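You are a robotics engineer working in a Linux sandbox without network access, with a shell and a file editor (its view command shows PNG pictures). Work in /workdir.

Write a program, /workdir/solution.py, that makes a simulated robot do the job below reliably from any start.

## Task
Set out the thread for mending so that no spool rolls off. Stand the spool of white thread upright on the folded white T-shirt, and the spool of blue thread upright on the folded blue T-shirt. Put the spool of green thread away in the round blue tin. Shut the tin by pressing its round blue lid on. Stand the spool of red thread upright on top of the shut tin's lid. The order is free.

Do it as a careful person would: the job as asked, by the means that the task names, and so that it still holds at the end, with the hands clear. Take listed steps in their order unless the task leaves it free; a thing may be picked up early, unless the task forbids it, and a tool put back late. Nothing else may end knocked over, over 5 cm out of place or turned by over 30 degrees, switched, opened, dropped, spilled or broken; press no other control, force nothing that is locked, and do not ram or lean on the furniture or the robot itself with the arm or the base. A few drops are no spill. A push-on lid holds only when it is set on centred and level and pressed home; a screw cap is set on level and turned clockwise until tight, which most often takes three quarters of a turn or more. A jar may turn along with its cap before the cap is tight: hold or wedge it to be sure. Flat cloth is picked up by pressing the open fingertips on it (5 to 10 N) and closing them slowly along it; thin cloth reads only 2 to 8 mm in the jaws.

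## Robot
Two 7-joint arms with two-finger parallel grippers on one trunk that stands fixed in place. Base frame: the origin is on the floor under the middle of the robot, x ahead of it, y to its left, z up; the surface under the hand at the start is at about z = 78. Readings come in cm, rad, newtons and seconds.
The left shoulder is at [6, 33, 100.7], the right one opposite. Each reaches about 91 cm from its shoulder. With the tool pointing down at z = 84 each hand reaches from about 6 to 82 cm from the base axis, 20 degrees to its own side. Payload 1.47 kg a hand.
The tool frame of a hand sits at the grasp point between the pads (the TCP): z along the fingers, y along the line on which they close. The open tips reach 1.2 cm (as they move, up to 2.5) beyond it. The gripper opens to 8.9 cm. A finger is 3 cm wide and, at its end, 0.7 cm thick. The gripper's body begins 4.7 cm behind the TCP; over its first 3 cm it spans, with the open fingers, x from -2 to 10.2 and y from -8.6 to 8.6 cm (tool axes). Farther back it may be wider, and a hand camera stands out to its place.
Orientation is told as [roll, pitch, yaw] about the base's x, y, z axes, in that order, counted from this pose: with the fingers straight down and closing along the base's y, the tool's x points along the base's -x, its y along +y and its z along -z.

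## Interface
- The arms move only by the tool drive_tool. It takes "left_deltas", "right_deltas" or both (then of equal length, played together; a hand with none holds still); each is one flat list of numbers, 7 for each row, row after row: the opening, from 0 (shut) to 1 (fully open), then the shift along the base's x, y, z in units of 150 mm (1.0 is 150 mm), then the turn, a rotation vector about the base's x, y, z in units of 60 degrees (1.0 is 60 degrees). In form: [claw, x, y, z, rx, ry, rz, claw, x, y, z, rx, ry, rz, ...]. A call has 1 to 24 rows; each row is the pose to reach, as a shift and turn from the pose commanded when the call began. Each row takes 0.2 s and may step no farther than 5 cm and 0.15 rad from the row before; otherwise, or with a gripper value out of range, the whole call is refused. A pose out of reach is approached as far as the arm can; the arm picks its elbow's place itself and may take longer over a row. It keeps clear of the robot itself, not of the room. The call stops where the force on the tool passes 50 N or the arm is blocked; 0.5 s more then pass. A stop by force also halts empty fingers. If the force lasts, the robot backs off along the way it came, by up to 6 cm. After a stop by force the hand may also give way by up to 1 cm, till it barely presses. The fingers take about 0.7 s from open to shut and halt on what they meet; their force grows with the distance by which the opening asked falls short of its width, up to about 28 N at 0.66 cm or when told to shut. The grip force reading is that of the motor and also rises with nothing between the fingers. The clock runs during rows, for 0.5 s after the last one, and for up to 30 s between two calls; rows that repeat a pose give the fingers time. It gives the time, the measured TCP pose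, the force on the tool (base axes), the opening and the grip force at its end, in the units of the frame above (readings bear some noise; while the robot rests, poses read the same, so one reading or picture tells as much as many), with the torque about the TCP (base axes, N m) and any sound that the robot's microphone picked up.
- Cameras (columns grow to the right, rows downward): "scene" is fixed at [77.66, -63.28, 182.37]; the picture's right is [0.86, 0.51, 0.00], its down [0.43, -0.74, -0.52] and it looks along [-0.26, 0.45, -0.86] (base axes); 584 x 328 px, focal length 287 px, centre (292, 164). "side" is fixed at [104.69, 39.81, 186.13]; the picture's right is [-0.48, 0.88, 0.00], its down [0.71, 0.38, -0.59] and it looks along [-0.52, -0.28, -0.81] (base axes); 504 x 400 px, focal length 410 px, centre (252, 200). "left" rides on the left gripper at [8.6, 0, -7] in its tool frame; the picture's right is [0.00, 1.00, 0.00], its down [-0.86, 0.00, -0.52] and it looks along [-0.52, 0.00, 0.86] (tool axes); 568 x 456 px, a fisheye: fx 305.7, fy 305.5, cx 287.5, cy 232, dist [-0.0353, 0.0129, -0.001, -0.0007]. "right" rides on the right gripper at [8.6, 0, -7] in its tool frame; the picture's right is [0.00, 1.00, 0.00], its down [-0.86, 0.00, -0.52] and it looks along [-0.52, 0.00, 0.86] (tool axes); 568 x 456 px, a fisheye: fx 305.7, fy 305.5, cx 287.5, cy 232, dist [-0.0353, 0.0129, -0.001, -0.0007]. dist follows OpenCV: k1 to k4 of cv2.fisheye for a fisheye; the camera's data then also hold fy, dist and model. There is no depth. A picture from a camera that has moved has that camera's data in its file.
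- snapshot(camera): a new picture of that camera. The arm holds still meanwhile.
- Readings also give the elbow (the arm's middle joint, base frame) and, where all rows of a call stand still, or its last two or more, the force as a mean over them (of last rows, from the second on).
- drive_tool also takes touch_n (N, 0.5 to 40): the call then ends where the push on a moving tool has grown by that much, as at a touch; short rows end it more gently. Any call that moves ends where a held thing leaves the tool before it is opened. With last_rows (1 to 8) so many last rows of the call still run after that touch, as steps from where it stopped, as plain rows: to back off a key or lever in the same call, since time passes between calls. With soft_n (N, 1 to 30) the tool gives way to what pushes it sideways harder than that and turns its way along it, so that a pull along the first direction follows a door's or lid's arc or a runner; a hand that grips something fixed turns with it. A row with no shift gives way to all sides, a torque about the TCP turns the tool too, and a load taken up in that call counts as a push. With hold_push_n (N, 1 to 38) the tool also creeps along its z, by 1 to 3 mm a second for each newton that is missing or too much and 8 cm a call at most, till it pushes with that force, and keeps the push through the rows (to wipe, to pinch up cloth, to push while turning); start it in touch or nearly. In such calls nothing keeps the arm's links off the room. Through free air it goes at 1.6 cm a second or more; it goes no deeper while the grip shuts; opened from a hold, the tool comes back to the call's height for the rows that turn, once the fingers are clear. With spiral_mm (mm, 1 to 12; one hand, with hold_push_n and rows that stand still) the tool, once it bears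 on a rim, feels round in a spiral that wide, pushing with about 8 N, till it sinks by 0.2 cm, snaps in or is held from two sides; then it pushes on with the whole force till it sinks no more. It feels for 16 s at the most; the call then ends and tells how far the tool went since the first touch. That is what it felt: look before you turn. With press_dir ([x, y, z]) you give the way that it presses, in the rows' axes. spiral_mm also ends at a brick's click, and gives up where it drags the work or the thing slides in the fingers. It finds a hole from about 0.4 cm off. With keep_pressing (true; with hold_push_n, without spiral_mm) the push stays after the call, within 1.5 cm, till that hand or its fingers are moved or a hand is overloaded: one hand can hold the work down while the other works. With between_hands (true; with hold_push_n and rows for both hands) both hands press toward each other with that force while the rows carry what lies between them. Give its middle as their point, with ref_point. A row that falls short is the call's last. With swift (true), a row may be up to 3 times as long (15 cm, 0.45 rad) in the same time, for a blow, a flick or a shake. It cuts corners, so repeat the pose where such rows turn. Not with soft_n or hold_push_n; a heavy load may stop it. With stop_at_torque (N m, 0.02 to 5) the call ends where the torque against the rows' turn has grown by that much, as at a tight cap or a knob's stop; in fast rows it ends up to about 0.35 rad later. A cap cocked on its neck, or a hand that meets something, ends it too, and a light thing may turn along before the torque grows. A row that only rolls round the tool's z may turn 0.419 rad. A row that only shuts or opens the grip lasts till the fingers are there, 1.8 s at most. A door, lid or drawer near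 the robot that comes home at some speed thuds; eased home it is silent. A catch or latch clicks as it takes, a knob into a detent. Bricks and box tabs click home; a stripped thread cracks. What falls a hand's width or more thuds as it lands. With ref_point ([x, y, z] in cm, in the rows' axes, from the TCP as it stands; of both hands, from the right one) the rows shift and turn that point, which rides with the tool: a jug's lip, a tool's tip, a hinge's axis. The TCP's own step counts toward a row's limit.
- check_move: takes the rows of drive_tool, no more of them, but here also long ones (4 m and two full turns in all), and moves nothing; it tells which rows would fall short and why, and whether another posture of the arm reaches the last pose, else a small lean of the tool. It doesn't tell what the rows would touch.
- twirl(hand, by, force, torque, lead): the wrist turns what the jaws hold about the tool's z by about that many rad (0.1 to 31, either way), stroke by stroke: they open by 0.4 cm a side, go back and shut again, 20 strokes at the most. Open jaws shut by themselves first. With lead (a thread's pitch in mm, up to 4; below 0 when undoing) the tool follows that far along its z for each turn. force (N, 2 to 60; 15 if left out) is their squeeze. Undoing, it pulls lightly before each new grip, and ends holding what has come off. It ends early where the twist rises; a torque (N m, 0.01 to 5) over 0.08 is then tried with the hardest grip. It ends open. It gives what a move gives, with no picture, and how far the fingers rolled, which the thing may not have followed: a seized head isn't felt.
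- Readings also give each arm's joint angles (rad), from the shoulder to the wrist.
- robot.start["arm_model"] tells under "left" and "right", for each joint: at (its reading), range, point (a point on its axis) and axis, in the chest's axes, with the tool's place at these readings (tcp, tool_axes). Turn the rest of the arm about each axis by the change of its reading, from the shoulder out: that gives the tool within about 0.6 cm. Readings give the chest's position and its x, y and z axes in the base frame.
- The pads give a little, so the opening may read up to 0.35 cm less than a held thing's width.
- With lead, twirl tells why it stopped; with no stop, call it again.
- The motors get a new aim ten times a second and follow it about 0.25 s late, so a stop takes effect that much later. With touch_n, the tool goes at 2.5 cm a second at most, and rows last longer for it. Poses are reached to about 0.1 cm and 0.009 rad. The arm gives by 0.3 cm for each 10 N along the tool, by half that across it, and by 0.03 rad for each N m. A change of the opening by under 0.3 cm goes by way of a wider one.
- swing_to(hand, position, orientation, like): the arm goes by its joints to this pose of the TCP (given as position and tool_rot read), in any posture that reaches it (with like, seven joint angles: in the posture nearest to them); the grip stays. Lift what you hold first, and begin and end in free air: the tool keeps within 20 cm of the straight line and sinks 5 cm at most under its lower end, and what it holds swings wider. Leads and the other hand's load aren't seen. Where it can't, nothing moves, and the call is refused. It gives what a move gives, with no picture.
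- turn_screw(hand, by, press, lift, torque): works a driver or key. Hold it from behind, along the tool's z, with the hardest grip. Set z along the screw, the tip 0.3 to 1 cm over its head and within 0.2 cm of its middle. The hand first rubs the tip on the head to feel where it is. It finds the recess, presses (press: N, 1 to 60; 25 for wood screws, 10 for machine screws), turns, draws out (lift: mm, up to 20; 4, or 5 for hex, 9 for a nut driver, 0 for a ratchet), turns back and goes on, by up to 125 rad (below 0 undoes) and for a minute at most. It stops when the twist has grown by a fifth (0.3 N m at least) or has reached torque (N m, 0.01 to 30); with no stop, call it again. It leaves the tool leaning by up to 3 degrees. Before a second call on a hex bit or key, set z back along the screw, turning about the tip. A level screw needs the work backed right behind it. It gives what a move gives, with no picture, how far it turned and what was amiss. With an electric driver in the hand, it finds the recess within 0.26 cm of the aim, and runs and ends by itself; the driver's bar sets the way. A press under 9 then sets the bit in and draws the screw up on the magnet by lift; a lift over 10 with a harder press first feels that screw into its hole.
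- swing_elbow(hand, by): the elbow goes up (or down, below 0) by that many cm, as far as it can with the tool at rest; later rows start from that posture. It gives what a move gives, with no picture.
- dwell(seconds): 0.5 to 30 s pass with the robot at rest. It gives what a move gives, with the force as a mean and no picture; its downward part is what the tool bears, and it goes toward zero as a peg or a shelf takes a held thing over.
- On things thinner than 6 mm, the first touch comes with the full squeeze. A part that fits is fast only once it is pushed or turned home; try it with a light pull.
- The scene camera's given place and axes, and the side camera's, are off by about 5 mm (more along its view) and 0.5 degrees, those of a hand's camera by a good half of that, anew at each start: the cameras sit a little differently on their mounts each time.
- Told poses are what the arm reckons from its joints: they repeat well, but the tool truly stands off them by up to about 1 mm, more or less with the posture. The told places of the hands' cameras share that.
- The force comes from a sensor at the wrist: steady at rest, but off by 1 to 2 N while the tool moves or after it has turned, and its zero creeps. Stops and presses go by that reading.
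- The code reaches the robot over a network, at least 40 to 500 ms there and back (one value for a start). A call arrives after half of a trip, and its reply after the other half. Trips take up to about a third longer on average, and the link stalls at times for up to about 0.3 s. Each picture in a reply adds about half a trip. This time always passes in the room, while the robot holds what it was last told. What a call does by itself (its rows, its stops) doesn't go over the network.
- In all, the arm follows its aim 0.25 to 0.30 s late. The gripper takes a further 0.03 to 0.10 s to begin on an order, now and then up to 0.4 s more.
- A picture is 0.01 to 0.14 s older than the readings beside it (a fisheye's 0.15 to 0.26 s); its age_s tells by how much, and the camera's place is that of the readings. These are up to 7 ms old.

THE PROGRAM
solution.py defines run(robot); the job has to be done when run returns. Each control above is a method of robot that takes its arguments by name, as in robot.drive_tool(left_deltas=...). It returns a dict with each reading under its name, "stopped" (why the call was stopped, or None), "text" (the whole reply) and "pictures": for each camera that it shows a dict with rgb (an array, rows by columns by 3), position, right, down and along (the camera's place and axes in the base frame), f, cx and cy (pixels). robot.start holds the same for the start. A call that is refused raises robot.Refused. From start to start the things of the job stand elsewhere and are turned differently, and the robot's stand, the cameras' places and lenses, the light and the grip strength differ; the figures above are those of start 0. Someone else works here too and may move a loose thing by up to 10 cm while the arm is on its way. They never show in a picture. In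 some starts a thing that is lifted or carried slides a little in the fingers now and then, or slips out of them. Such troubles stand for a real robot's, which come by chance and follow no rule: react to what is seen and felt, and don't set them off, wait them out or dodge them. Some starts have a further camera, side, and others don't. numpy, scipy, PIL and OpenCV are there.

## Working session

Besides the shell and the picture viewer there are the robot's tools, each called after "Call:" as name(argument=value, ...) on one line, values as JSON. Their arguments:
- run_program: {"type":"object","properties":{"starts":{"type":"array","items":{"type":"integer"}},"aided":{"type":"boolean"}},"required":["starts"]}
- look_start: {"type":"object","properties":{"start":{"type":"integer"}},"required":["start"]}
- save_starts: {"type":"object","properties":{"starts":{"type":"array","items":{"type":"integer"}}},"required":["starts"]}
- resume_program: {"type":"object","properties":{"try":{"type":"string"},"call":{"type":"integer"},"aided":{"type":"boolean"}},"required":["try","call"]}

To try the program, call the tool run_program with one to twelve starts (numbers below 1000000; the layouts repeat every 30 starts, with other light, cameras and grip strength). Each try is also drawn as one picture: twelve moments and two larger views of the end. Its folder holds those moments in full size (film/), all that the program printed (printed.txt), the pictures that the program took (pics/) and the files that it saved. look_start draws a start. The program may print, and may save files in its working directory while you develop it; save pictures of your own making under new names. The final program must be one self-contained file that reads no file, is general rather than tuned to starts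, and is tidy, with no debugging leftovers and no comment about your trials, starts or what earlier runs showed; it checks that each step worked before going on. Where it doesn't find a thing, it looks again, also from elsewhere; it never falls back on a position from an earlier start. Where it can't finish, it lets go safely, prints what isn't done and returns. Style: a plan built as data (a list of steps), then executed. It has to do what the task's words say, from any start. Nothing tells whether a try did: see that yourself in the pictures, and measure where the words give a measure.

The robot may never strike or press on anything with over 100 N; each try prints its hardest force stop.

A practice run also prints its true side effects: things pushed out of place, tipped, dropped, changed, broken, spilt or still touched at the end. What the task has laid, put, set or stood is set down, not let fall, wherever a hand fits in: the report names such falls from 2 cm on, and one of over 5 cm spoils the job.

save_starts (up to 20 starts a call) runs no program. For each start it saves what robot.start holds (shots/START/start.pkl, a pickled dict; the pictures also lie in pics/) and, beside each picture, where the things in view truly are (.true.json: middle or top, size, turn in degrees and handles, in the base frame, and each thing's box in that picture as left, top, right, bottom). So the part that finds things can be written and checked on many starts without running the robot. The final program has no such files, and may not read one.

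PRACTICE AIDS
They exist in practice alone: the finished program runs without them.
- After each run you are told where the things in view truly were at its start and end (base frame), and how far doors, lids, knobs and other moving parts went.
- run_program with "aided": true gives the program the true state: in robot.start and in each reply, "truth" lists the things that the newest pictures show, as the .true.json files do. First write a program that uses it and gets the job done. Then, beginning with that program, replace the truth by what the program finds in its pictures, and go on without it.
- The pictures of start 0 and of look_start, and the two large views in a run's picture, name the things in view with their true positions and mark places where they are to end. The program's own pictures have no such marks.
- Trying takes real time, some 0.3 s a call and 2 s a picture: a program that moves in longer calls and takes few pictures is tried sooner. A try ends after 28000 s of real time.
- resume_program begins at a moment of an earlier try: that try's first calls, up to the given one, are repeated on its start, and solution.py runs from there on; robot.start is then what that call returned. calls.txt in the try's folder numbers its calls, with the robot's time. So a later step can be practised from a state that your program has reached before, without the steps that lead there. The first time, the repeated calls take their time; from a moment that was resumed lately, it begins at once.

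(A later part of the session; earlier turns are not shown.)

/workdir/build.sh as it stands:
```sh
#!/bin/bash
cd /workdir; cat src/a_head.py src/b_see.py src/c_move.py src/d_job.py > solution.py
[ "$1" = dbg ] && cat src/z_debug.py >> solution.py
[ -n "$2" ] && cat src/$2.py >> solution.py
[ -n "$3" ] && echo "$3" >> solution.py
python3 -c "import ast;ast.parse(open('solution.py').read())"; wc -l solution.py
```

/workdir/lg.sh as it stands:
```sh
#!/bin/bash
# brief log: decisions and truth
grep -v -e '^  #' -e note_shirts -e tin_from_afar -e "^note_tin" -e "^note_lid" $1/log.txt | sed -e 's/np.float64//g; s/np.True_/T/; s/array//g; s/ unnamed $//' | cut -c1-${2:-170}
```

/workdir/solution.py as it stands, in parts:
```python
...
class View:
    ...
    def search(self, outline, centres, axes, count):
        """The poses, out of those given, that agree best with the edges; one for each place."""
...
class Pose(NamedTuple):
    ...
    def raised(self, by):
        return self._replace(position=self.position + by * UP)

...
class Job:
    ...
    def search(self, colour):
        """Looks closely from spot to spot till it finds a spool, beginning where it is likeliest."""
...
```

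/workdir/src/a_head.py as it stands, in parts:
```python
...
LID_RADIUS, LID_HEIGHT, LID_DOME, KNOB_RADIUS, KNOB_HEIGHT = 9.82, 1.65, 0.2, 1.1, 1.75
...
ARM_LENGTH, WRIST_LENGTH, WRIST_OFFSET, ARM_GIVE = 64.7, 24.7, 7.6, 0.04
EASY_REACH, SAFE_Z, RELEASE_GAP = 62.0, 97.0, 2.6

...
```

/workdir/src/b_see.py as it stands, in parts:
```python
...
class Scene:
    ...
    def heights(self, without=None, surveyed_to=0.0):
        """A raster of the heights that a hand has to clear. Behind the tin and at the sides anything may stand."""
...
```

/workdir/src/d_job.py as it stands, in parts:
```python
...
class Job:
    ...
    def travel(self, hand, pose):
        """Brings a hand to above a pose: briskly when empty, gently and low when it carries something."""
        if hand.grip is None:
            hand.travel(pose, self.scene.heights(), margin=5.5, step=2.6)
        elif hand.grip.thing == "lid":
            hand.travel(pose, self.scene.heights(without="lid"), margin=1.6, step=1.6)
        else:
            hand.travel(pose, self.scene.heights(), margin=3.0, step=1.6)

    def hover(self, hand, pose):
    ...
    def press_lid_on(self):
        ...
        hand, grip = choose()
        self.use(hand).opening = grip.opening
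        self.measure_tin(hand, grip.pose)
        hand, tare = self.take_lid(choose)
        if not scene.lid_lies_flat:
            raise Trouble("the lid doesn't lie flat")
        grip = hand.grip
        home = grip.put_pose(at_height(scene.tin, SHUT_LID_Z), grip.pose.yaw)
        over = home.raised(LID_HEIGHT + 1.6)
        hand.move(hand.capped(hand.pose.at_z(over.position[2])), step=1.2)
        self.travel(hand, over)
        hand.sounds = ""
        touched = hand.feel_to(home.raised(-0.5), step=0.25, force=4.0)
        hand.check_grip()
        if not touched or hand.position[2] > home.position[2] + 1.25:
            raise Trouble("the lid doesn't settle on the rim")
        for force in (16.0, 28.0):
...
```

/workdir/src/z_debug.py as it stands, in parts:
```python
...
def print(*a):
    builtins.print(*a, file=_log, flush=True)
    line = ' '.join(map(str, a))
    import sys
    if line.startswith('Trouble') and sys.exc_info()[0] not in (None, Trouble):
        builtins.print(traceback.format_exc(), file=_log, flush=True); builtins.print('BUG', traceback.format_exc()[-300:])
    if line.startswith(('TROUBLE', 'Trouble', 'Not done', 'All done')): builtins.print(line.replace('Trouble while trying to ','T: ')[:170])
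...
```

Call:
run_program(starts=[92,93,94,95,96,97,98,99,100,101,102,103], aided=true)

```text
start 92: the program ran to its end; ended at 281 s after 122 calls; force stops 0; side effects: none; picture: runs/025_start92/film.png
truly, at the start (base frame, cm): thread spool middle [43.1, 15.5, 80.1], turned -99.0 degrees; folded t-shirt middle [51.5, 41.0, 79.0], turned 0.0 degrees; thread spool middle [39.1, -12.5, 80.1], turned 146.0 degrees; folded t-shirt middle [51.1, -43.9, 79.0], turned -1.0 degrees; thread spool middle [42.2, 2.4, 80.1], turned -9.0 degrees; sewing tin middle [56.0, 12.5, 82.2], turned -90.0 degrees; thread spool middle [42.8, -22.3, 80.1], turned 21.0 degrees; lid middle [56.0, -9.5, 79.7], turned -90.0 degrees
truly, at the end (base frame, cm): thread spool middle [51.0, 39.9, 82.2], turned -65.0 degrees; folded t-shirt middle [51.5, 41.0, 79.0], turned 0.0 degrees; thread spool middle [50.9, -42.9, 82.2], turned 102.0 degrees; folded t-shirt middle [51.1, -43.9, 79.0], turned -2.0 degrees; thread spool middle [56.1, 12.4, 80.5], turned 8.0 degrees; sewing tin middle [56.2, 12.4, 82.2], turned -90.0 degrees; thread spool middle [60.0, 12.4, 89.1], turned 97.0 degrees; lid middle [56.2, 12.4, 86.8], turned -90.0 degrees
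truly, parts that move: iron's heat dial turns from 0 (shut) to 270 (open) degrees: 0 at the start, 0 to 0 on the way, 0 at the end; iron's steam burst button slides from 0 (shut) to 3 (open) mm: -0 at the start, -0 to -0 on the way, -0 at the end; iron's spray button slides from 0 (shut) to 3 (open) mm: -0 at the start, -0 to -0 on the way, -0 at the end; iron's steam slider slides from 0 (shut) to 8 (open) mm: 0 at the start, 0 to 0 on the way, 0 at the end; iron's filler flap turns from 0 (shut) to 100 (open) degrees: -0 at the start, -0 to -0 on the way, -0 at the end
All done.

start 93: the program ran to its end; ended at 262 s after 133 calls; force stops 0; side effects: none; picture: runs/025_start93/film.png
truly, at the start (base frame, cm): thread spool middle [46.4, 26.7, 80.1], turned -79.0 degrees; folded t-shirt middle [51.2, 49.6, 79.0], turned -91.0 degrees; thread spool middle [42.2, -7.8, 80.1], turned 113.0 degrees; folded t-shirt middle [51.0, -38.0, 79.0], turned 0.0 degrees; thread spool middle [40.7, -0.5, 80.1], turned -44.0 degrees; sewing tin middle [56.0, 12.5, 82.2], turned -90.0 degrees; thread spool middle [41.8, 20.4, 80.1], turned 96.0 degrees; lid middle [56.0, -9.5, 79.7], turned -90.0 degrees
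truly, at the end (base frame, cm): thread spool middle [49.9, 48.9, 82.2], turned -125.0 degrees; folded t-shirt middle [51.2, 49.6, 79.0], turned -91.0 degrees; thread spool middle [50.1, -38.0, 82.2], turned 72.0 degrees; folded t-shirt middle [51.0, -38.0, 79.0], turned 0.0 degrees; thread spool middle [53.9, 14.3, 80.5], turned -20.0 degrees; sewing tin middle [54.0, 14.4, 82.2], turned -91.0 degrees; thread spool middle [57.8, 14.2, 89.1], turned 113.0 degrees; lid middle [54.0, 14.4, 86.8], turned -90.0 degrees
truly, parts that move: iron's heat dial turns from 0 (shut) to 270 (open) degrees: 0 at the start, 0 to 0 on the way, 0 at the end; iron's steam burst button slides from 0 (shut) to 3 (open) mm: -0 at the start, -0 to -0 on the way, -0 at the end; iron's spray button slides from 0 (shut) to 3 (open) mm: -0 at the start, -0 to -0 on the way, -0 at the end; iron's steam slider slides from 0 (shut) to 8 (open) mm: 0 at the start, 0 to 0 on the way, 0 at the end; iron's filler flap turns from 0 (shut) to 100 (open) degrees: -0 at the start, -0 to -0 on the way, -0 at the end
T: stand the white spool on the white shirt: the tin seems to have been moved
All done.

start 94: the program ran to its end; ended at 292 s after 120 calls; force stops 0; side effects: none; picture: runs/025_start94/film.png
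truly, at the start (base frame, cm): thread spool middle [35.0, 11.4, 80.1], turned 100.0 degrees; folded t-shirt middle [46.5, 41.0, 79.0], turned 0.0 degrees; thread spool middle [33.5, -11.7, 80.1], turned 39.0 degrees; folded t-shirt middle [46.0, -38.0, 79.0], turned 0.0 degrees; thread spool middle [35.0, 3.7, 80.1], turned -24.0 degrees; sewing tin middle [51.0, 12.5, 82.2], turned -90.0 degrees; thread spool middle [33.5, -3.6, 80.1], turned -19.0 degrees; lid middle [51.0, -9.5, 79.7], turned -90.0 degrees
truly, at the end (base frame, cm): thread spool middle [46.0, 40.0, 82.2], turned 146.0 degrees; folded t-shirt middle [46.5, 41.0, 79.0], turned 0.0 degrees; thread spool middle [45.9, -38.0, 82.2], turned -6.0 degrees; folded t-shirt middle [46.0, -38.0, 79.0], turned 0.0 degrees; thread spool middle [51.2, 12.4, 80.5], turned -3.0 degrees; sewing tin middle [51.2, 12.4, 82.2], turned -90.0 degrees; thread spool middle [54.4, 14.3, 89.1], turned 12.0 degrees; lid middle [51.2, 12.4, 86.8], turned -90.0 degrees
truly, parts that move: iron's heat dial turns from 0 (shut) to 270 (open) degrees: 0 at the start, 0 to 0 on the way, 0 at the end; iron's steam burst button slides from 0 (shut) to 3 (open) mm: -0 at the start, -0 to -0 on the way, -0 at the end; iron's spray button slides from 0 (shut) to 3 (open) mm: -0 at the start, -0 to -0 on the way, -0 at the end; iron's steam slider slides from 0 (shut) to 8 (open) mm: 0 at the start, 0 to 0 on the way, 0 at the end; iron's filler flap turns from 0 (shut) to 100 (open) degrees: -0 at the start, -0 to -0 on the way, -0 at the end
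All done.

start 95: the program ran to its end; ended at 331 s after 153 calls; force stops 0; side effects: none; picture: runs/025_start95/film.png
truly, at the start (base frame, cm): thread spool middle [39.6, 18.2, 80.1], turned 174.0 degrees; folded t-shirt middle [49.5, 49.8, 79.0], turned 169.0 degrees; thread spool middle [39.5, -16.0, 80.1], turned 145.0 degrees; folded t-shirt middle [51.0, -38.0, 79.0], turned 0.0 degrees; thread spool middle [41.2, 1.2, 80.1], turned 139.0 degrees; sewing tin middle [56.0, 12.5, 82.2], turned -90.0 degrees; thread spool middle [38.3, -6.2, 80.1], turned 22.0 degrees; lid middle [56.0, -9.5, 79.7], turned -90.0 degrees
truly, at the end (base frame, cm): thread spool middle [49.2, 49.3, 82.2], turned -142.0 degrees; folded t-shirt middle [49.5, 49.8, 79.0], turned 169.0 degrees; thread spool middle [50.1, -38.0, 82.2], turned 111.0 degrees; folded t-shirt middle [51.0, -38.0, 79.0], turned 0.0 degrees; thread spool middle [56.1, 12.8, 80.5], turned 153.0 degrees; sewing tin middle [56.1, 12.8, 82.2], turned -90.0 degrees; thread spool middle [59.4, 14.8, 89.1], turned 70.0 degrees; lid middle [56.1, 12.8, 86.8], turned -89.0 degrees
truly, parts that move: iron's heat dial turns from 0 (shut) to 270 (open) degrees: 0 at the start, 0 to 0 on the way, 0 at the end; iron's steam burst button slides from 0 (shut) to 3 (open) mm: -0 at the start, -0 to -0 on the way, -0 at the end; iron's spray button slides from 0 (shut) to 3 (open) mm: -0 at the start, -0 to -0 on the way, -0 at the end; iron's steam slider slides from 0 (shut) to 8 (open) mm: 0 at the start, 0 to 0 on the way, 0 at the end; iron's filler flap turns from 0 (shut) to 100 (open) degrees: -0 at the start, -0 to -0 on the way, -0 at the end
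T: press the lid on the tin: the lid doesn't settle on the rim
All done.

start 96: the program ran to its end; ended at 271 s after 131 calls; force stops 0; side effects: none; picture: runs/025_start96/film.png
truly, at the start (base frame, cm): thread spool middle [45.8, 21.7, 80.1], turned 33.0 degrees; folded t-shirt middle [55.6, 45.2, 79.0], turned -4.0 degrees; thread spool middle [46.6, 0.7, 80.1], turned 120.0 degrees; folded t-shirt middle [53.6, -44.5, 79.0], turned 177.0 degrees; thread spool middle [43.3, 8.0, 80.1], turned -169.0 degrees; sewing tin middle [61.0, 12.5, 82.2], turned -90.0 degrees; thread spool middle [46.9, -13.0, 80.1], turned -148.0 degrees; lid middle [61.0, -9.5, 79.7], turned -90.0 degrees
truly, at the end (base frame, cm): thread spool middle [54.3, 42.6, 82.2], turned 58.0 degrees; folded t-shirt middle [55.7, 45.4, 79.0], turned -4.0 degrees; thread spool middle [53.0, -43.9, 82.2], turned 67.0 degrees; folded t-shirt middle [53.6, -44.5, 79.0], turned 177.0 degrees; thread spool middle [61.2, 12.4, 80.5], turned -155.0 degrees; sewing tin middle [61.2, 12.4, 82.2], turned -90.0 degrees; thread spool middle [64.7, 14.3, 89.1], turned -116.0 degrees; lid middle [61.2, 12.4, 86.8], turned -90.0 degrees
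truly, parts that move: iron's heat dial turns from 0 (shut) to 270 (open) degrees: 0 at the start, 0 to 0 on the way, 0 at the end; iron's steam burst button slides from 0 (shut) to 3 (open) mm: -0 at the start, -0 to -0 on the way, -0 at the end; iron's spray button slides from 0 (shut) to 3 (open) mm: -0 at the start, -0 to -0 on the way, -0 at the end; iron's filler flap turns from 0 (shut) to 100 (open) degrees: -0 at the start, -0 to -0 on the way, -0 at the end
T: stand the red spool on the shut tin's lid: the left hand doesn't hold the red spool (any more)
All done.

start 97: the program ran to its end; ended at 249 s after 124 calls; force stops 0; side effects: none; picture: runs/025_start97/film.png
truly, at the start (base frame, cm): thread spool middle [38.4, 17.4, 80.1], turned 102.0 degrees; folded t-shirt middle [51.5, 41.0, 79.0], turned 0.0 degrees; thread spool middle [41.2, -17.8, 80.1], turned -82.0 degrees; folded t-shirt middle [51.0, -38.0, 79.0], turned 0.0 degrees; thread spool middle [38.4, 6.1, 80.1], turned 76.0 degrees; sewing tin middle [56.0, 12.5, 82.2], turned -90.0 degrees; thread spool middle [41.4, -6.6, 80.1], turned 19.0 degrees; lid middle [56.0, -9.5, 79.7], turned -90.0 degrees
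truly, at the end (base frame, cm): thread spool middle [50.9, 40.8, 82.2], turned 138.0 degrees; folded t-shirt middle [51.5, 41.0, 79.0], turned 0.0 degrees; thread spool middle [51.1, -38.1, 82.2], turned -103.0 degrees; folded t-shirt middle [51.0, -38.0, 79.0], turned 0.0 degrees; thread spool middle [56.0, 12.4, 80.5], turned 93.0 degrees; sewing tin middle [56.2, 12.4, 82.2], turned -90.0 degrees; thread spool middle [59.4, 14.3, 89.1], turned 48.0 degrees; lid middle [56.2, 12.4, 86.8], turned -90.0 degrees
truly, parts that move: iron's heat dial turns from 0 (shut) to 270 (open) degrees: 0 at the start, 0 to 0 on the way, 0 at the end; iron's steam burst button slides from 0 (shut) to 3 (open) mm: -0 at the start, -0 to -0 on the way, -0 at the end; iron's spray button slides from 0 (shut) to 3 (open) mm: -0 at the start, -0 to -0 on the way, -0 at the end; iron's filler flap turns from 0 (shut) to 100 (open) degrees: -0 at the start, -0 to -0 on the way, -0 at the end
All done.

start 98: the program ran to its end; ended at 266 s after 121 calls; force stops 0; side effects: none; picture: runs/025_start98/film.png
truly, at the start (base frame, cm): thread spool middle [40.4, 20.1, 80.1], turned 121.0 degrees; folded t-shirt middle [51.5, 41.0, 79.0], turned 0.0 degrees; thread spool middle [39.8, -8.7, 80.1], turned 126.0 degrees; folded t-shirt middle [49.8, -42.0, 79.0], turned 179.0 degrees; thread spool middle [40.5, 7.5, 80.1], turned -37.0 degrees; sewing tin middle [56.0, 12.5, 82.2], turned -90.0 degrees; thread spool middle [42.6, -20.2, 80.1], turned 83.0 degrees; lid middle [56.0, -9.5, 79.7], turned -90.0 degrees
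truly, at the end (base frame, cm): thread spool middle [50.9, 40.0, 82.2], turned 151.0 degrees; folded t-shirt middle [51.5, 41.0, 79.0], turned 0.0 degrees; thread spool middle [48.9, -40.9, 82.2], turned 79.0 degrees; folded t-shirt middle [49.8, -42.0, 79.0], turned 179.0 degrees; thread spool middle [56.3, 12.4, 80.5], turned -22.0 degrees; sewing tin middle [56.3, 12.4, 82.2], turned -90.0 degrees; thread spool middle [59.7, 12.4, 89.1], turned 164.0 degrees; lid middle [56.3, 12.4, 86.8], turned -90.0 degrees
truly, parts that move: iron's heat dial turns from 0 (shut) to 270 (open) degrees: 0 at the start, 0 to 0 on the way, 0 at the end; iron's steam burst button slides from 0 (shut) to 3 (open) mm: -0 at the start, -0 to -0 on the way, -0 at the end; iron's spray button slides from 0 (shut) to 3 (open) mm: -0 at the start, -0 to -0 on the way, -0 at the end; iron's steam slider slides from 0 (shut) to 8 (open) mm: 0 at the start, 0 to 0 on the way, 0 at the end; iron's filler flap turns from 0 (shut) to 100 (open) degrees: -0 at the start, -0 to -0 on the way, -0 at the end
All done.

start 99: the program ran to its end; ended at 256 s after 123 calls; force stops 0; side effects: none; picture: runs/025_start99/film.png
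truly, at the start (base frame, cm): thread spool middle [42.3, 12.9, 80.1], turned -71.0 degrees; folded t-shirt middle [51.5, 41.0, 79.0], turned 0.0 degrees; thread spool middle [42.9, -8.2, 80.1], turned -171.0 degrees; folded t-shirt middle [51.0, -38.0, 79.0], turned 0.0 degrees; thread spool middle [39.3, 3.9, 80.1], turned -110.0 degrees; sewing tin middle [56.0, 12.5, 82.2], turned -90.0 degrees; thread spool middle [42.6, -2.6, 80.1], turned 123.0 degrees; lid middle [56.0, -9.5, 79.7], turned -90.0 degrees
truly, at the end (base frame, cm): thread spool middle [51.0, 39.9, 82.2], turned -32.0 degrees; folded t-shirt middle [51.5, 41.0, 79.0], turned 0.0 degrees; thread spool middle [50.2, -38.1, 82.2], turned -167.0 degrees; folded t-shirt middle [51.0, -38.0, 79.0], turned 0.0 degrees; thread spool middle [56.0, 12.4, 80.5], turned -91.0 degrees; sewing tin middle [56.1, 12.5, 82.2], turned -90.0 degrees; thread spool middle [59.3, 14.4, 89.1], turned 148.0 degrees; lid middle [56.1, 12.5, 86.8], turned -90.0 degrees
truly, parts that move: iron's heat dial turns from 0 (shut) to 270 (open) degrees: 0 at the start, 0 to 0 on the way, 0 at the end; iron's steam burst button slides from 0 (shut) to 3 (open) mm: -0 at the start, -0 to -0 on the way, -0 at the end; iron's spray button slides from 0 (shut) to 3 (open) mm: -0 at the start, -0 to -0 on the way, -0 at the end; iron's steam slider slides from 0 (shut) to 8 (open) mm: 0 at the start, 0 to 0 on the way, 0 at the end; iron's filler flap turns from 0 (shut) to 100 (open) degrees: -0 at the start, -0 to -0 on the way, -0 at the end
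All done.

start 100: the program ran to its end; ended at 253 s after 119 calls; force stops 0; side effects: none; picture: runs/025_start100/film.png
truly, at the start (base frame, cm): thread spool middle [40.0, 5.8, 80.1], turned -77.0 degrees; folded t-shirt middle [51.5, 36.0, 79.0], turned 0.0 degrees; thread spool middle [41.6, -15.5, 80.1], turned -159.0 degrees; folded t-shirt middle [48.7, -47.0, 79.0], turned 6.0 degrees; thread spool middle [39.0, 0.5, 80.1], turned -76.0 degrees; sewing tin middle [56.0, 7.5, 82.2], turned -90.0 degrees; thread spool middle [39.7, -5.4, 80.1], turned 133.0 degrees; lid middle [56.0, -14.5, 79.7], turned -90.0 degrees
truly, at the end (base frame, cm): thread spool middle [51.0, 34.9, 82.2], turned -81.0 degrees; folded t-shirt middle [51.5, 36.0, 79.0], turned 0.0 degrees; thread spool middle [48.1, -47.1, 82.2], turned 157.0 degrees; folded t-shirt middle [48.7, -47.0, 79.0], turned 6.0 degrees; thread spool middle [56.1, 7.5, 80.5], turned -73.0 degrees; sewing tin middle [56.1, 7.6, 82.2], turned -90.0 degrees; thread spool middle [59.9, 7.6, 89.1], turned 164.0 degrees; lid middle [56.1, 7.6, 86.8], turned -94.0 degrees
truly, parts that move: iron's heat dial turns from 0 (shut) to 270 (open) degrees: 0 at the start, 0 to 0 on the way, 0 at the end; iron's steam burst button slides from 0 (shut) to 3 (open) mm: -0 at the start, -0 to -0 on the way, -0 at the end; iron's spray button slides from 0 (shut) to 3 (open) mm: -0 at the start, -0 to -0 on the way, -0 at the end; iron's steam slider slides from 0 (shut) to 8 (open) mm: 0 at the start, 0 to 0 on the way, 0 at the end; iron's filler flap turns from 0 (shut) to 100 (open) degrees: -0 at the start, -0 to -0 on the way, -0 at the end
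All done.

start 101: the program ran to its end; ended at 251 s after 120 calls; force stops 0; side effects: none; picture: runs/025_start101/film.png
truly, at the start (base frame, cm): thread spool middle [39.9, 20.0, 80.1], turned 53.0 degrees; folded t-shirt middle [51.5, 46.0, 79.0], turned 0.0 degrees; thread spool middle [42.6, -7.6, 80.1], turned -47.0 degrees; folded t-shirt middle [48.7, -44.4, 79.0], turned -173.0 degrees; thread spool middle [40.1, 6.7, 80.1], turned -156.0 degrees; sewing tin middle [56.0, 17.5, 82.2], turned -90.0 degrees; thread spool middle [38.9, 2.0, 80.1], turned 83.0 degrees; lid middle [56.0, -4.5, 79.7], turned -90.0 degrees
truly, at the end (base frame, cm): thread spool middle [51.0, 45.0, 82.2], turned 89.0 degrees; folded t-shirt middle [51.5, 46.0, 79.0], turned 0.0 degrees; thread spool middle [48.0, -43.9, 82.2], turned -96.0 degrees; folded t-shirt middle [48.7, -44.4, 79.0], turned -173.0 degrees; thread spool middle [56.0, 17.4, 80.5], turned -180.0 degrees; sewing tin middle [56.2, 17.5, 82.2], turned -90.0 degrees; thread spool middle [59.3, 19.2, 89.1], turned 112.0 degrees; lid middle [56.2, 17.5, 86.8], turned -90.0 degrees
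truly, parts that move: iron's heat dial turns from 0 (shut) to 270 (open) degrees: 0 at the start, 0 to 0 on the way, 0 at the end; iron's steam burst button slides from 0 (shut) to 3 (open) mm: -0 at the start, -0 to -0 on the way, -0 at the end; iron's spray button slides from 0 (shut) to 3 (open) mm: -0 at the start, -0 to -0 on the way, -0 at the end; iron's steam slider slides from 0 (shut) to 8 (open) mm: 0 at the start, 0 to 0 on the way, 0 at the end; iron's filler flap turns from 0 (shut) to 100 (open) degrees: -0 at the start, -0 to -0 on the way, -0 at the end
All done.

start 102: the program ran to its end; ended at 252 s after 119 calls; force stops 0; side effects: none; picture: runs/025_start102/film.png
truly, at the start (base frame, cm): thread spool middle [39.3, 19.4, 80.1], turned -71.0 degrees; folded t-shirt middle [51.5, 41.0, 79.0], turned 0.0 degrees; thread spool middle [41.0, -12.3, 80.1], turned -59.0 degrees; folded t-shirt middle [51.0, -38.0, 79.0], turned 0.0 degrees; thread spool middle [42.1, 2.4, 80.1], turned 148.0 degrees; sewing tin middle [56.0, 12.5, 82.2], turned -90.0 degrees; thread spool middle [40.6, 9.2, 80.1], turned 79.0 degrees; lid middle [56.0, -9.5, 79.7], turned -90.0 degrees
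truly, at the end (base frame, cm): thread spool middle [51.0, 40.0, 82.2], turned -129.0 degrees; folded t-shirt middle [51.5, 41.0, 79.0], turned 0.0 degrees; thread spool middle [50.1, -37.9, 82.2], turned -96.0 degrees; folded t-shirt middle [51.0, -38.0, 79.0], turned 0.0 degrees; thread spool middle [56.0, 12.5, 80.5], turned 114.0 degrees; sewing tin middle [56.2, 12.5, 82.2], turned -90.0 degrees; thread spool middle [59.9, 12.5, 89.1], turned 92.0 degrees; lid middle [56.2, 12.5, 86.8], turned -90.0 degrees
truly, parts that move: iron's heat dial turns from 0 (shut) to 270 (open) degrees: 0 at the start, 0 to 0 on the way, 0 at the end; iron's steam burst button slides from 0 (shut) to 3 (open) mm: -0 at the start, -0 to -0 on the way, -0 at the end; iron's spray button slides from 0 (shut) to 3 (open) mm: -0 at the start, -0 to -0 on the way, -0 at the end; iron's steam slider slides from 0 (shut) to 8 (open) mm: 0 at the start, 0 to 0 on the way, 0 at the end; iron's filler flap turns from 0 (shut) to 100 (open) degrees: -0 at the start, -0 to -0 on the way, -0 at the end
All done.

start 103: the program ran to its end; ended at 245 s after 123 calls; force stops 0; side effects: none; picture: runs/025_start103/film.png
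truly, at the start (base frame, cm): thread spool middle [34.4, 0.7, 80.1], turned 35.0 degrees; folded t-shirt middle [46.5, 41.0, 79.0], turned 0.0 degrees; thread spool middle [34.9, -6.0, 80.1], turned -118.0 degrees; folded t-shirt middle [44.4, -49.7, 79.0], turned -175.0 degrees; thread spool middle [37.1, 16.7, 80.1], turned 158.0 degrees; sewing tin middle [51.0, 12.5, 82.2], turned -90.0 degrees; thread spool middle [35.5, 7.5, 80.1], turned -6.0 degrees; lid middle [51.0, -9.5, 79.7], turned -90.0 degrees
truly, at the end (base frame, cm): thread spool middle [46.0, 40.0, 82.2], turned 42.0 degrees; folded t-shirt middle [46.5, 41.0, 79.0], turned 0.0 degrees; thread spool middle [44.1, -49.1, 82.2], turned 175.0 degrees; folded t-shirt middle [44.4, -49.7, 79.0], turned -175.0 degrees; thread spool middle [51.2, 12.4, 80.5], turned 161.0 degrees; sewing tin middle [51.2, 12.4, 82.2], turned -90.0 degrees; thread spool middle [55.1, 12.4, 89.1], turned 8.0 degrees; lid middle [51.2, 12.4, 86.8], turned -90.0 degrees
truly, parts that move: iron's heat dial turns from 0 (shut) to 270 (open) degrees: 0 at the start, 0 to 0 on the way, 0 at the end; iron's steam burst button slides from 0 (shut) to 3 (open) mm: -0 at the start, -0 to -0 on the way, -0 at the end; iron's spray button slides from 0 (shut) to 3 (open) mm: -0 at the start, -0 to -0 on the way, -0 at the end; iron's filler flap turns from 0 (shut) to 100 (open) degrees: -0 at the start, -0 to -0 on the way, -0 at the end; iron's steam slider slides from 0 (shut) to 8 (open) mm: 0 at the start, 0 to 0 on the way, 0 at the end
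All done.
```

```bash
cd /workdir && ./lg.sh runs/025_start95 130 | grep -B6 -A8 "doesn't settle"; ./build.sh && awk 'length>120{print FNR": "length}' solution.py; python3 - <<'E'
import ast,re,collections
s=open('/workdir/solution.py').read(); t=ast.parse(s)
names=set()
for n in ast.walk(t):
    if isinstance(n,(ast.FunctionDef,ast.ClassDef)): names.add(n.name)
    elif isinstance(n,ast.Name) and isinstance(n.ctx,ast.Store): names.add(n.id)
    elif isinstance(n,ast.Attribute) and isinstance(n.ctx,ast.Store): names.add(n.attr)
    elif isinstance(n,ast.alias): names.add(n.asname or n.name)
    elif isinstance(n,ast.arg): names.add(n.arg)
c=collections.Counter(re.findall(r'\w+',s))
print('used once:',[n for n in names if c[n]<2])
print([l for l in s.split('\n') if re.search(r'truth|open\(|pickle|debug|TODO|start \d|trial',l)])
E
grep -n "#" solution.py
```

```text
note_spools 0.7s blue[ 49.99 -38.21  82.15]0.95 white[49.42 49.27 82.15]0.62 green[55.98 12.35 80.55]0.96 red[38.08 -6.37 80.15]1.
note_spools 0.1s green[55.86 12.45 80.55]1.03
    TRUE lid[56.0, -9.6, 79.7]/0
    TRUE lid[56.0, -9.6, 89.7]/5
    TRUE spool[55.9, 12.7, 80.5]/0 tin[55.9, 12.8, 82.2]/0 lid[56.0, 12.3, 89.7]/9
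    TRUE spool[55.9, 12.8, 80.5]/0 tin[55.9, 12.9, 82.2]/0 lid[56.0, 12.4, 89.4]/7
Trouble while trying to press the lid on the tin: the lid doesn't settle on the rim
    TRUE lid[56.0, -9.7, 93.5]/8
    TRUE lid[56.0, -9.7, 82.8]/7
    TRUE lid[56.0, -9.7, 80.9]/7
note_spools 0.9s blue[ 49.98 -38.13  82.15]0.96 green[55.8  12.68 80.55]0.96 red[38.11 -6.39 80.15]1.01
note_spools 0.1s green[55.76 12.75 80.55]1.03
    TRUE lid[55.9, -9.5, 90.0]/0
    TRUE lid[55.9, 12.8, 90.0]/0
    TRUE lid[55.9, 12.8, 86.8]/0
1477 solution.py
used once: []
['        trials = np.einsum("nij,nj->ni", np.linalg.pinv(terms[picks]), found[picks])', '        agree = np.abs(trials @ terms.T - found) < max(0.06, 0.025 * pixel)']
34:# How far the last joint may be wound, counted from the direction in which the arm points.
38:# Leans that lengthen the reach, and the one at which a lying spool is taken to be stood up.
41:# Heights over a grip from which the thing is looked at on the way down.
44:# High spots and yaws of the left hand; the right hand's are mirrored.
107:# ---------------------------------------------------------------- seeing
488:# ---------------------------------------------------------------- what is where
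664:# ---------------------------------------------------------------- moving
867:# ---------------------------------------------------------------- choosing grips
1038:# ---------------------------------------------------------------- the job
1053:    # -------- looking
1128:    # -------- handling
1203:    # -------- spools
1306:    # -------- the lid
```

```bash
cd /workdir && python3 - <<'E'
import glob,re
for f in sorted(glob.glob('runs/0[12]*/log.txt')):
    s=open(f).read()
    if 'FAKE' in s: continue
    L=[(float(z),int(t)) for z,t in re.findall(r'lid\[[-\d.]+, [-\d.]+, ([\d.]+)\]/(\d+)',s)]
    if L and max(t for z,t in L)>=3: print(f[5:-8],[(z,t) for z,t in L if t>=2][:9])
E
ls runs | grep -c -E '^0(19|2)'
```

```text
010_start1 [(89.4, 2), (89.4, 2), (89.4, 3), (87.5, 5), (87.5, 5), (87.5, 5), (87.5, 5), (89.9, 4), (89.7, 4)]
011_start5 [(88.1, 3), (89.9, 4)]
022_start63 [(89.7, 4), (88.8, 3), (89.5, 3), (92.7, 3), (82.9, 3), (80.1, 3)]
022_start68 [(89.7, 4), (87.3, 3)]
025_start100 [(89.6, 3)]
025_start95 [(89.7, 5), (89.7, 9), (89.4, 7), (93.5, 8), (82.8, 7), (80.9, 7)]
66
```

```bash
cd /workdir && python3 - <<'E'
def sub(f,a,b):
    s=open(f).read(); assert s.count(a)==1,(f,a,s.count(a)); open(f,'w').write(s.replace(a,b))
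A,B,D='src/a_head.py','src/b_see.py','src/d_job.py'
sub(A,'EASY_REACH, SAFE_Z, RELEASE_GAP = 62.0, 97.0, 2.6','EASY_REACH, SAFE_Z, RELEASE_GAP, LOAD_CLEARANCE = 62.0, 97.0, 2.6, 3.0')
sub(D,'''        elif hand.grip.thing == "lid":
            hand.travel(pose, self.scene.heights(without="lid"), margin=1.6, step=1.6)
        else:
            hand.travel(pose, self.scene.heights(), margin=3.0, step=1.6)
''','''        else:
            hand.travel(pose, self.scene.heights(without=hand.grip.thing), margin=LOAD_CLEARANCE, step=1.6)
''')
sub(D,'over = home.raised(LID_HEIGHT + 1.6)','over = home.raised(LID_HEIGHT + LOAD_CLEARANCE)')
s=open(B).read().replace('trials = np.einsum','circles = np.einsum').replace('np.abs(trials @','np.abs(circles @'); open(B,'w').write(s)
E
./build.sh && cp solution.py old/final_a.py && tail -3 solution.py
```

```text
1475 solution.py
        print(f"Trouble while parking the hands: {trouble}")
    undone = [step.words for step in PLAN if step.name not in job.done]
    print("Not done: " + "; ".join(undone) if undone else "All done.")
```

Call:
run_program(starts=[20,21,22,23,24,25,26,27,28,29], aided=false)

```text
start 20: the program ran to its end; ended at 259 s after 120 calls; force stops 0; side effects: none; picture: runs/026_start20/film.png
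truly, at the start (base frame, cm): thread spool middle [33.7, -1.7, 80.1], turned 74.0 degrees; folded t-shirt middle [46.5, 36.0, 79.0], turned 0.0 degrees; thread spool middle [37.5, -22.0, 80.1], turned -67.0 degrees; folded t-shirt middle [46.0, -43.0, 79.0], turned 0.0 degrees; thread spool middle [36.4, -16.9, 80.1], turned 145.0 degrees; sewing tin middle [51.0, 7.5, 82.2], turned -90.0 degrees; thread spool middle [35.1, 3.2, 80.1], turned -113.0 degrees; lid middle [51.0, -14.5, 79.7], turned -90.0 degrees
truly, at the end (base frame, cm): thread spool middle [46.1, 35.0, 82.2], turned 68.0 degrees; folded t-shirt middle [46.5, 36.0, 79.0], turned 0.0 degrees; thread spool middle [46.0, -42.9, 82.2], turned -47.0 degrees; folded t-shirt middle [46.0, -43.0, 79.0], turned 0.0 degrees; thread spool middle [51.1, 7.6, 80.5], turned 175.0 degrees; sewing tin middle [51.1, 7.6, 82.2], turned -90.0 degrees; thread spool middle [55.1, 7.7, 89.1], turned -95.0 degrees; lid middle [51.1, 7.6, 86.8], turned -90.0 degrees
truly, parts that move: iron's heat dial turns from 0 (shut) to 270 (open) degrees: 0 at the start, 0 to 0 on the way, 0 at the end; iron's steam burst button slides from 0 (shut) to 3 (open) mm: -0 at the start, -0 to -0 on the way, -0 at the end; iron's spray button slides from 0 (shut) to 3 (open) mm: -0 at the start, -0 to -0 on the way, -0 at the end; iron's steam slider slides from 0 (shut) to 8 (open) mm: 0 at the start, 0 to 0 on the way, 0 at the end; iron's filler flap turns from 0 (shut) to 100 (open) degrees: -0 at the start, -0 to -0 on the way, -0 at the end
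All done.

start 21: the program ran to its end; ended at 249 s after 117 calls; force stops 0; side effects: none; picture: runs/026_start21/film.png
truly, at the start (base frame, cm): thread spool middle [47.6, 2.3, 80.1], turned 8.0 degrees; folded t-shirt middle [56.2, 38.4, 79.0], turned 173.0 degrees; thread spool middle [47.1, -7.4, 80.1], turned -78.0 degrees; folded t-shirt middle [56.0, -43.0, 79.0], turned 0.0 degrees; thread spool middle [43.3, -2.5, 80.1], turned -161.0 degrees; sewing tin middle [61.0, 7.5, 82.2], turned -90.0 degrees; thread spool middle [46.5, -12.3, 80.1], turned -157.0 degrees; lid middle [61.0, -14.5, 79.7], turned -90.0 degrees
truly, at the end (base frame, cm): thread spool middle [55.9, 38.0, 82.2], turned 43.0 degrees; folded t-shirt middle [56.2, 38.4, 79.0], turned 173.0 degrees; thread spool middle [54.1, -41.2, 82.2], turned -58.0 degrees; folded t-shirt middle [56.0, -43.1, 79.0], turned 0.0 degrees; thread spool middle [59.4, 10.1, 80.5], turned -141.0 degrees; sewing tin middle [59.5, 10.1, 82.2], turned -90.0 degrees; thread spool middle [62.7, 12.0, 89.1], turned -130.0 degrees; lid middle [59.5, 10.1, 86.8], turned -90.0 degrees
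truly, parts that move: iron's heat dial turns from 0 (shut) to 270 (open) degrees: 0 at the start, 0 to 0 on the way, 0 at the end; iron's steam burst button slides from 0 (shut) to 3 (open) mm: -0 at the start, -0 to -0 on the way, -0 at the end; iron's spray button slides from 0 (shut) to 3 (open) mm: -0 at the start, -0 to -0 on the way, -0 at the end; iron's steam slider slides from 0 (shut) to 8 (open) mm: 0 at the start, 0 to 0 on the way, 0 at the end; iron's filler flap turns from 0 (shut) to 100 (open) degrees: -0 at the start, -0 to -0 on the way, -0 at the end
All done.

start 22: the program ran to its end; ended at 246 s after 119 calls; force stops 0; side effects: none; picture: runs/026_start22/film.png
truly, at the start (base frame, cm): thread spool middle [43.8, 15.1, 80.1], turned -67.0 degrees; folded t-shirt middle [56.5, 36.0, 79.0], turned 0.0 degrees; thread spool middle [45.6, -14.4, 80.1], turned -55.0 degrees; folded t-shirt middle [56.0, -43.0, 79.0], turned 0.0 degrees; thread spool middle [46.9, 2.8, 80.1], turned 122.0 degrees; sewing tin middle [61.0, 7.5, 82.2], turned -90.0 degrees; thread spool middle [46.8, -6.2, 80.1], turned -148.0 degrees; lid middle [61.0, -14.5, 79.7], turned -90.0 degrees
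truly, at the end (base frame, cm): thread spool middle [55.9, 35.0, 82.2], turned -30.0 degrees; folded t-shirt middle [56.5, 36.0, 79.0], turned 0.0 degrees; thread spool middle [55.1, -43.1, 82.2], turned -92.0 degrees; folded t-shirt middle [56.0, -43.0, 79.0], turned 0.0 degrees; thread spool middle [61.0, 7.5, 80.5], turned 134.0 degrees; sewing tin middle [61.0, 7.5, 82.2], turned -90.0 degrees; thread spool middle [64.8, 7.6, 89.1], turned -127.0 degrees; lid middle [61.0, 7.5, 86.8], turned -90.0 degrees
truly, parts that move: iron's heat dial turns from 0 (shut) to 270 (open) degrees: 0 at the start, 0 to 0 on the way, 0 at the end; iron's steam burst button slides from 0 (shut) to 3 (open) mm: -0 at the start, -0 to -0 on the way, -0 at the end; iron's spray button slides from 0 (shut) to 3 (open) mm: -0 at the start, -0 to -0 on the way, -0 at the end; iron's filler flap turns from 0 (shut) to 100 (open) degrees: -0 at the start, -0 to -0 on the way, -0 at the end
All done.

start 23: the program ran to its end; ended at 389 s after 187 calls; force stops 0; side effects: none; picture: runs/026_start23/film.png
truly, at the start (base frame, cm): thread spool middle [41.4, -4.5, 80.1], turned -155.0 degrees; folded t-shirt middle [51.5, 36.0, 79.0], turned 0.0 degrees; thread spool middle [42.1, -15.3, 80.1], turned 40.0 degrees; folded t-shirt middle [51.0, -43.0, 79.0], turned 0.0 degrees; thread spool middle [41.0, 1.0, 80.1], turned -90.0 degrees; sewing tin middle [56.0, 7.5, 82.2], turned -90.0 degrees; thread spool middle [39.0, -9.1, 80.1], turned -177.0 degrees; lid middle [56.0, -14.5, 79.7], turned -90.0 degrees
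truly, at the end (base frame, cm): thread spool middle [51.1, 34.9, 82.2], turned -173.0 degrees; folded t-shirt middle [51.5, 36.0, 79.0], turned 0.0 degrees; thread spool middle [50.0, -42.9, 82.2], turned 2.0 degrees; folded t-shirt middle [51.0, -43.0, 79.0], turned 0.0 degrees; thread spool middle [56.1, 7.7, 80.5], turned -78.0 degrees; sewing tin middle [56.0, 7.7, 82.2], turned -90.0 degrees; thread spool middle [60.0, 7.7, 89.1], turned -150.0 degrees; lid middle [56.0, 7.7, 86.8], turned -27.0 degrees
truly, parts that move: iron's heat dial turns from 0 (shut) to 270 (open) degrees: 0 at the start, 0 to 0 on the way, 0 at the end; iron's steam burst button slides from 0 (shut) to 3 (open) mm: -0 at the start, -0 to -0 on the way, -0 at the end; iron's spray button slides from 0 (shut) to 3 (open) mm: -0 at the start, -0 to -0 on the way, -0 at the end; iron's steam slider slides from 0 (shut) to 8 (open) mm: 0 at the start, 0 to 0 on the way, 0 at the end; iron's filler flap turns from 0 (shut) to 100 (open) degrees: -0 at the start, -0 to -0 on the way, -0 at the end
Trouble while trying to press the lid on the tin: the right hand doesn't hold the lid (any more)
Trouble while trying to press the lid on the tin: the right hand doesn't hold the lid (any more)
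All done.

start 24: the program ran to its end; ended at 253 s after 123 calls; force stops 0; side effects: none; picture: runs/026_start24/film.png
truly, at the start (base frame, cm): thread spool middle [40.4, 14.1, 80.1], turned -179.0 degrees; folded t-shirt middle [51.5, 41.0, 79.0], turned 0.0 degrees; thread spool middle [40.9, -12.5, 80.1], turned 112.0 degrees; folded t-shirt middle [51.0, -38.0, 79.0], turned 0.0 degrees; thread spool middle [42.3, 1.7, 80.1], turned -32.0 degrees; sewing tin middle [56.0, 12.5, 82.2], turned -90.0 degrees; thread spool middle [41.3, 7.1, 80.1], turned -37.0 degrees; lid middle [56.0, -9.5, 79.7], turned -90.0 degrees
truly, at the end (base frame, cm): thread spool middle [51.0, 40.0, 82.2], turned -141.0 degrees; folded t-shirt middle [51.5, 41.0, 79.0], turned 0.0 degrees; thread spool middle [51.2, -38.2, 82.2], turned 149.0 degrees; folded t-shirt middle [51.0, -38.0, 79.0], turned 0.0 degrees; thread spool middle [56.3, 12.4, 80.5], turned -82.0 degrees; sewing tin middle [56.1, 12.4, 82.2], turned -90.0 degrees; thread spool middle [59.5, 14.3, 89.1], turned -21.0 degrees; lid middle [56.1, 12.4, 86.8], turned -90.0 degrees
truly, parts that move: iron's heat dial turns from 0 (shut) to 270 (open) degrees: 0 at the start, 0 to 0 on the way, 0 at the end; iron's steam burst button slides from 0 (shut) to 3 (open) mm: -0 at the start, -0 to -0 on the way, -0 at the end; iron's spray button slides from 0 (shut) to 3 (open) mm: -0 at the start, -0 to -0 on the way, -0 at the end; iron's filler flap turns from 0 (shut) to 100 (open) degrees: -0 at the start, -0 to -0 on the way, -0 at the end; iron's steam slider slides from 0 (shut) to 8 (open) mm: 0 at the start, 0 to 0 on the way, 0 at the end
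All done.

start 25: the program ran to its end; ended at 248 s after 121 calls; force stops 0; side effects: none; picture: runs/026_start25/film.png
truly, at the start (base frame, cm): thread spool middle [40.0, 21.9, 80.1], turned 109.0 degrees; folded t-shirt middle [51.5, 46.0, 79.0], turned 0.0 degrees; thread spool middle [42.7, 5.6, 80.1], turned -119.0 degrees; folded t-shirt middle [50.3, -36.5, 79.0], turned 0.0 degrees; thread spool middle [40.1, 14.6, 80.1], turned -17.0 degrees; sewing tin middle [56.0, 17.5, 82.2], turned -90.0 degrees; thread spool middle [42.0, -3.0, 80.1], turned -37.0 degrees; lid middle [56.0, -4.5, 79.7], turned -90.0 degrees
truly, at the end (base frame, cm): thread spool middle [51.1, 45.0, 82.2], turned 143.0 degrees; folded t-shirt middle [51.5, 46.0, 79.0], turned 0.0 degrees; thread spool middle [50.1, -36.1, 82.2], turned -170.0 degrees; folded t-shirt middle [50.3, -36.5, 79.0], turned 0.0 degrees; thread spool middle [56.2, 17.5, 80.5], turned -5.0 degrees; sewing tin middle [56.2, 17.4, 82.2], turned -90.0 degrees; thread spool middle [59.5, 19.3, 89.1], turned -6.0 degrees; lid middle [56.2, 17.4, 86.8], turned -90.0 degrees
truly, parts that move: iron's heat dial turns from 0 (shut) to 270 (open) degrees: 0 at the start, 0 to 0 on the way, 0 at the end; iron's steam burst button slides from 0 (shut) to 3 (open) mm: -0 at the start, -0 to -0 on the way, -0 at the end; iron's spray button slides from 0 (shut) to 3 (open) mm: -0 at the start, -0 to -0 on the way, -0 at the end; iron's steam slider slides from 0 (shut) to 8 (open) mm: 0 at the start, 0 to 0 on the way, 0 at the end; iron's filler flap turns from 0 (shut) to 100 (open) degrees: -0 at the start, -0 to -0 on the way, -0 at the end
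All done.

start 26: the program ran to its end; ended at 334 s after 142 calls; force stops 0; side effects: none; picture: runs/026_start26/film.png
truly, at the start (base frame, cm): thread spool middle [35.5, 19.0, 80.1], turned -19.0 degrees; folded t-shirt middle [47.4, 45.1, 79.0], turned 178.0 degrees; thread spool middle [37.3, -10.5, 80.1], turned -141.0 degrees; folded t-shirt middle [46.0, -38.0, 79.0], turned 0.0 degrees; thread spool middle [34.8, 8.1, 80.1], turned 69.0 degrees; sewing tin middle [51.0, 12.5, 82.2], turned -90.0 degrees; thread spool middle [34.8, 13.4, 80.1], turned 54.0 degrees; lid middle [51.0, -9.5, 79.7], turned -90.0 degrees
truly, at the end (base frame, cm): thread spool middle [47.2, 45.1, 82.2], turned -62.0 degrees; folded t-shirt middle [47.4, 45.1, 79.0], turned 178.0 degrees; thread spool middle [45.3, -36.4, 82.2], turned -180.0 degrees; folded t-shirt middle [46.0, -38.1, 79.0], turned 0.0 degrees; thread spool middle [51.0, 12.3, 80.5], turned 25.0 degrees; sewing tin middle [51.1, 12.4, 82.2], turned -90.0 degrees; thread spool middle [54.8, 12.4, 89.1], turned 65.0 degrees; lid middle [51.1, 12.4, 86.8], turned -88.0 degrees
truly, parts that move: iron's heat dial turns from 0 (shut) to 270 (open) degrees: 0 at the start, 0 to 0 on the way, 0 at the end; iron's steam burst button slides from 0 (shut) to 3 (open) mm: -0 at the start, -0 to -0 on the way, -0 at the end; iron's spray button slides from 0 (shut) to 3 (open) mm: -0 at the start, -0 to -0 on the way, -0 at the end; iron's filler flap turns from 0 (shut) to 100 (open) degrees: -0 at the start, -0 to -0 on the way, -0 at the end; iron's steam slider slides from 0 (shut) to 8 (open) mm: 0 at the start, 0 to 0 on the way, 0 at the end
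Trouble while trying to press the lid on the tin: the left hand doesn't hold the lid (any more)
All done.

start 27: the program ran to its end; ended at 453 s after 206 calls; force stops 0; side effects: none; picture: runs/026_start27/film.png
truly, at the start (base frame, cm): thread spool middle [40.3, 18.6, 80.1], turned 41.0 degrees; folded t-shirt middle [50.0, 45.2, 79.0], turned 13.0 degrees; thread spool middle [38.9, -15.3, 80.1], turned -134.0 degrees; folded t-shirt middle [51.0, -38.0, 79.0], turned 0.0 degrees; thread spool middle [40.3, 3.6, 80.1], turned -138.0 degrees; sewing tin middle [56.0, 12.5, 82.2], turned -90.0 degrees; thread spool middle [41.9, -7.2, 80.1], turned 178.0 degrees; lid middle [56.0, -9.5, 79.7], turned -90.0 degrees
truly, at the end (base frame, cm): thread spool middle [49.9, 44.0, 82.2], turned 79.0 degrees; folded t-shirt middle [50.0, 45.2, 79.0], turned 13.0 degrees; thread spool middle [50.0, -38.1, 82.2], turned -159.0 degrees; folded t-shirt middle [51.0, -38.0, 79.0], turned 0.0 degrees; thread spool middle [57.0, 13.0, 80.5], turned -120.0 degrees; sewing tin middle [57.0, 12.9, 82.2], turned -90.0 degrees; thread spool middle [60.5, 12.8, 89.1], turned 174.0 degrees; lid middle [57.0, 12.9, 86.8], turned -90.0 degrees
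truly, parts that move: iron's heat dial turns from 0 (shut) to 270 (open) degrees: 0 at the start, 0 to 0 on the way, 0 at the end; iron's steam burst button slides from 0 (shut) to 3 (open) mm: -0 at the start, -0 to -0 on the way, -0 at the end; iron's spray button slides from 0 (shut) to 3 (open) mm: -0 at the start, -0 to -0 on the way, -0 at the end; iron's steam slider slides from 0 (shut) to 8 (open) mm: 0 at the start, 0 to 0 on the way, 0 at the end; iron's filler flap turns from 0 (shut) to 100 (open) degrees: -0 at the start, -0 to -0 on the way, -0 at the end
Trouble while trying to stand the red spool on the shut tin's lid: the left hand doesn't hold the red spool (any more)
Trouble while trying to stand the red spool on the shut tin's lid: the right hand doesn't hold the red spool (any more)
All done.

start 28: the program ran to its end; ended at 282 s after 115 calls; force stops 0; side effects: none; picture: runs/026_start28/film.png
truly, at the start (base frame, cm): thread spool middle [33.7, 21.4, 80.1], turned -10.0 degrees; folded t-shirt middle [46.5, 46.0, 79.0], turned 0.0 degrees; thread spool middle [33.5, -12.3, 80.1], turned 6.0 degrees; folded t-shirt middle [46.0, -33.0, 79.0], turned 0.0 degrees; thread spool middle [35.7, 15.6, 80.1], turned 33.0 degrees; sewing tin middle [51.0, 17.5, 82.2], turned -90.0 degrees; thread spool middle [37.0, -4.2, 80.1], turned 141.0 degrees; lid middle [51.0, -4.5, 79.7], turned -90.0 degrees
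truly, at the end (base frame, cm): thread spool middle [46.1, 45.1, 82.2], turned -75.0 degrees; folded t-shirt middle [46.5, 46.0, 79.0], turned 0.0 degrees; thread spool middle [45.2, -33.1, 82.2], turned 44.0 degrees; folded t-shirt middle [46.0, -33.0, 79.0], turned 0.0 degrees; thread spool middle [51.1, 17.4, 80.5], turned 44.0 degrees; sewing tin middle [51.2, 17.4, 82.2], turned -90.0 degrees; thread spool middle [54.3, 19.2, 89.1], turned 176.0 degrees; lid middle [51.2, 17.4, 86.8], turned -90.0 degrees
truly, parts that move: iron's heat dial turns from 0 (shut) to 270 (open) degrees: 0 at the start, 0 to 0 on the way, 0 at the end; iron's steam burst button slides from 0 (shut) to 3 (open) mm: -0 at the start, -0 to -0 on the way, -0 at the end; iron's spray button slides from 0 (shut) to 3 (open) mm: -0 at the start, -0 to -0 on the way, -0 at the end; iron's filler flap turns from 0 (shut) to 100 (open) degrees: -0 at the start, -0 to -0 on the way, -0 at the end; iron's steam slider slides from 0 (shut) to 8 (open) mm: 0 at the start, 0 to 0 on the way, 0 at the end
All done.

start 29: the program ran to its end; ended at 270 s after 129 calls; force stops 0; side effects: none; picture: runs/026_start29/film.png
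truly, at the start (base frame, cm): thread spool middle [41.8, 18.1, 80.1], turned -50.0 degrees; folded t-shirt middle [51.5, 41.0, 79.0], turned 0.0 degrees; thread spool middle [41.9, -15.9, 80.1], turned 37.0 degrees; folded t-shirt middle [51.0, -38.0, 79.0], turned 0.0 degrees; thread spool middle [39.1, 9.8, 80.1], turned -48.0 degrees; sewing tin middle [56.0, 12.5, 82.2], turned -90.0 degrees; thread spool middle [38.8, -8.8, 80.1], turned 91.0 degrees; lid middle [56.0, -9.5, 79.7], turned -90.0 degrees
truly, at the end (base frame, cm): thread spool middle [51.0, 39.9, 82.2], turned -26.0 degrees; folded t-shirt middle [51.5, 41.0, 79.0], turned 0.0 degrees; thread spool middle [50.9, -37.9, 82.2], turned 2.0 degrees; folded t-shirt middle [51.0, -38.0, 79.0], turned 0.0 degrees; thread spool middle [56.1, 12.4, 80.5], turned -35.0 degrees; sewing tin middle [56.2, 12.4, 82.2], turned -90.0 degrees; thread spool middle [59.6, 14.3, 89.1], turned 123.0 degrees; lid middle [56.2, 12.4, 86.8], turned -90.0 degrees
truly, parts that move: iron's heat dial turns from 0 (shut) to 270 (open) degrees: 0 at the start, 0 to 0 on the way, 0 at the end; iron's steam burst button slides from 0 (shut) to 3 (open) mm: -0 at the start, -0 to -0 on the way, -0 at the end; iron's spray button slides from 0 (shut) to 3 (open) mm: -0 at the start, -0 to -0 on the way, -0 at the end; iron's steam slider slides from 0 (shut) to 8 (open) mm: 0 at the start, 0 to 0 on the way, 0 at the end; iron's filler flap turns from 0 (shut) to 100 (open) degrees: -0 at the start, -0 to -0 on the way, -0 at the end
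All done.
```

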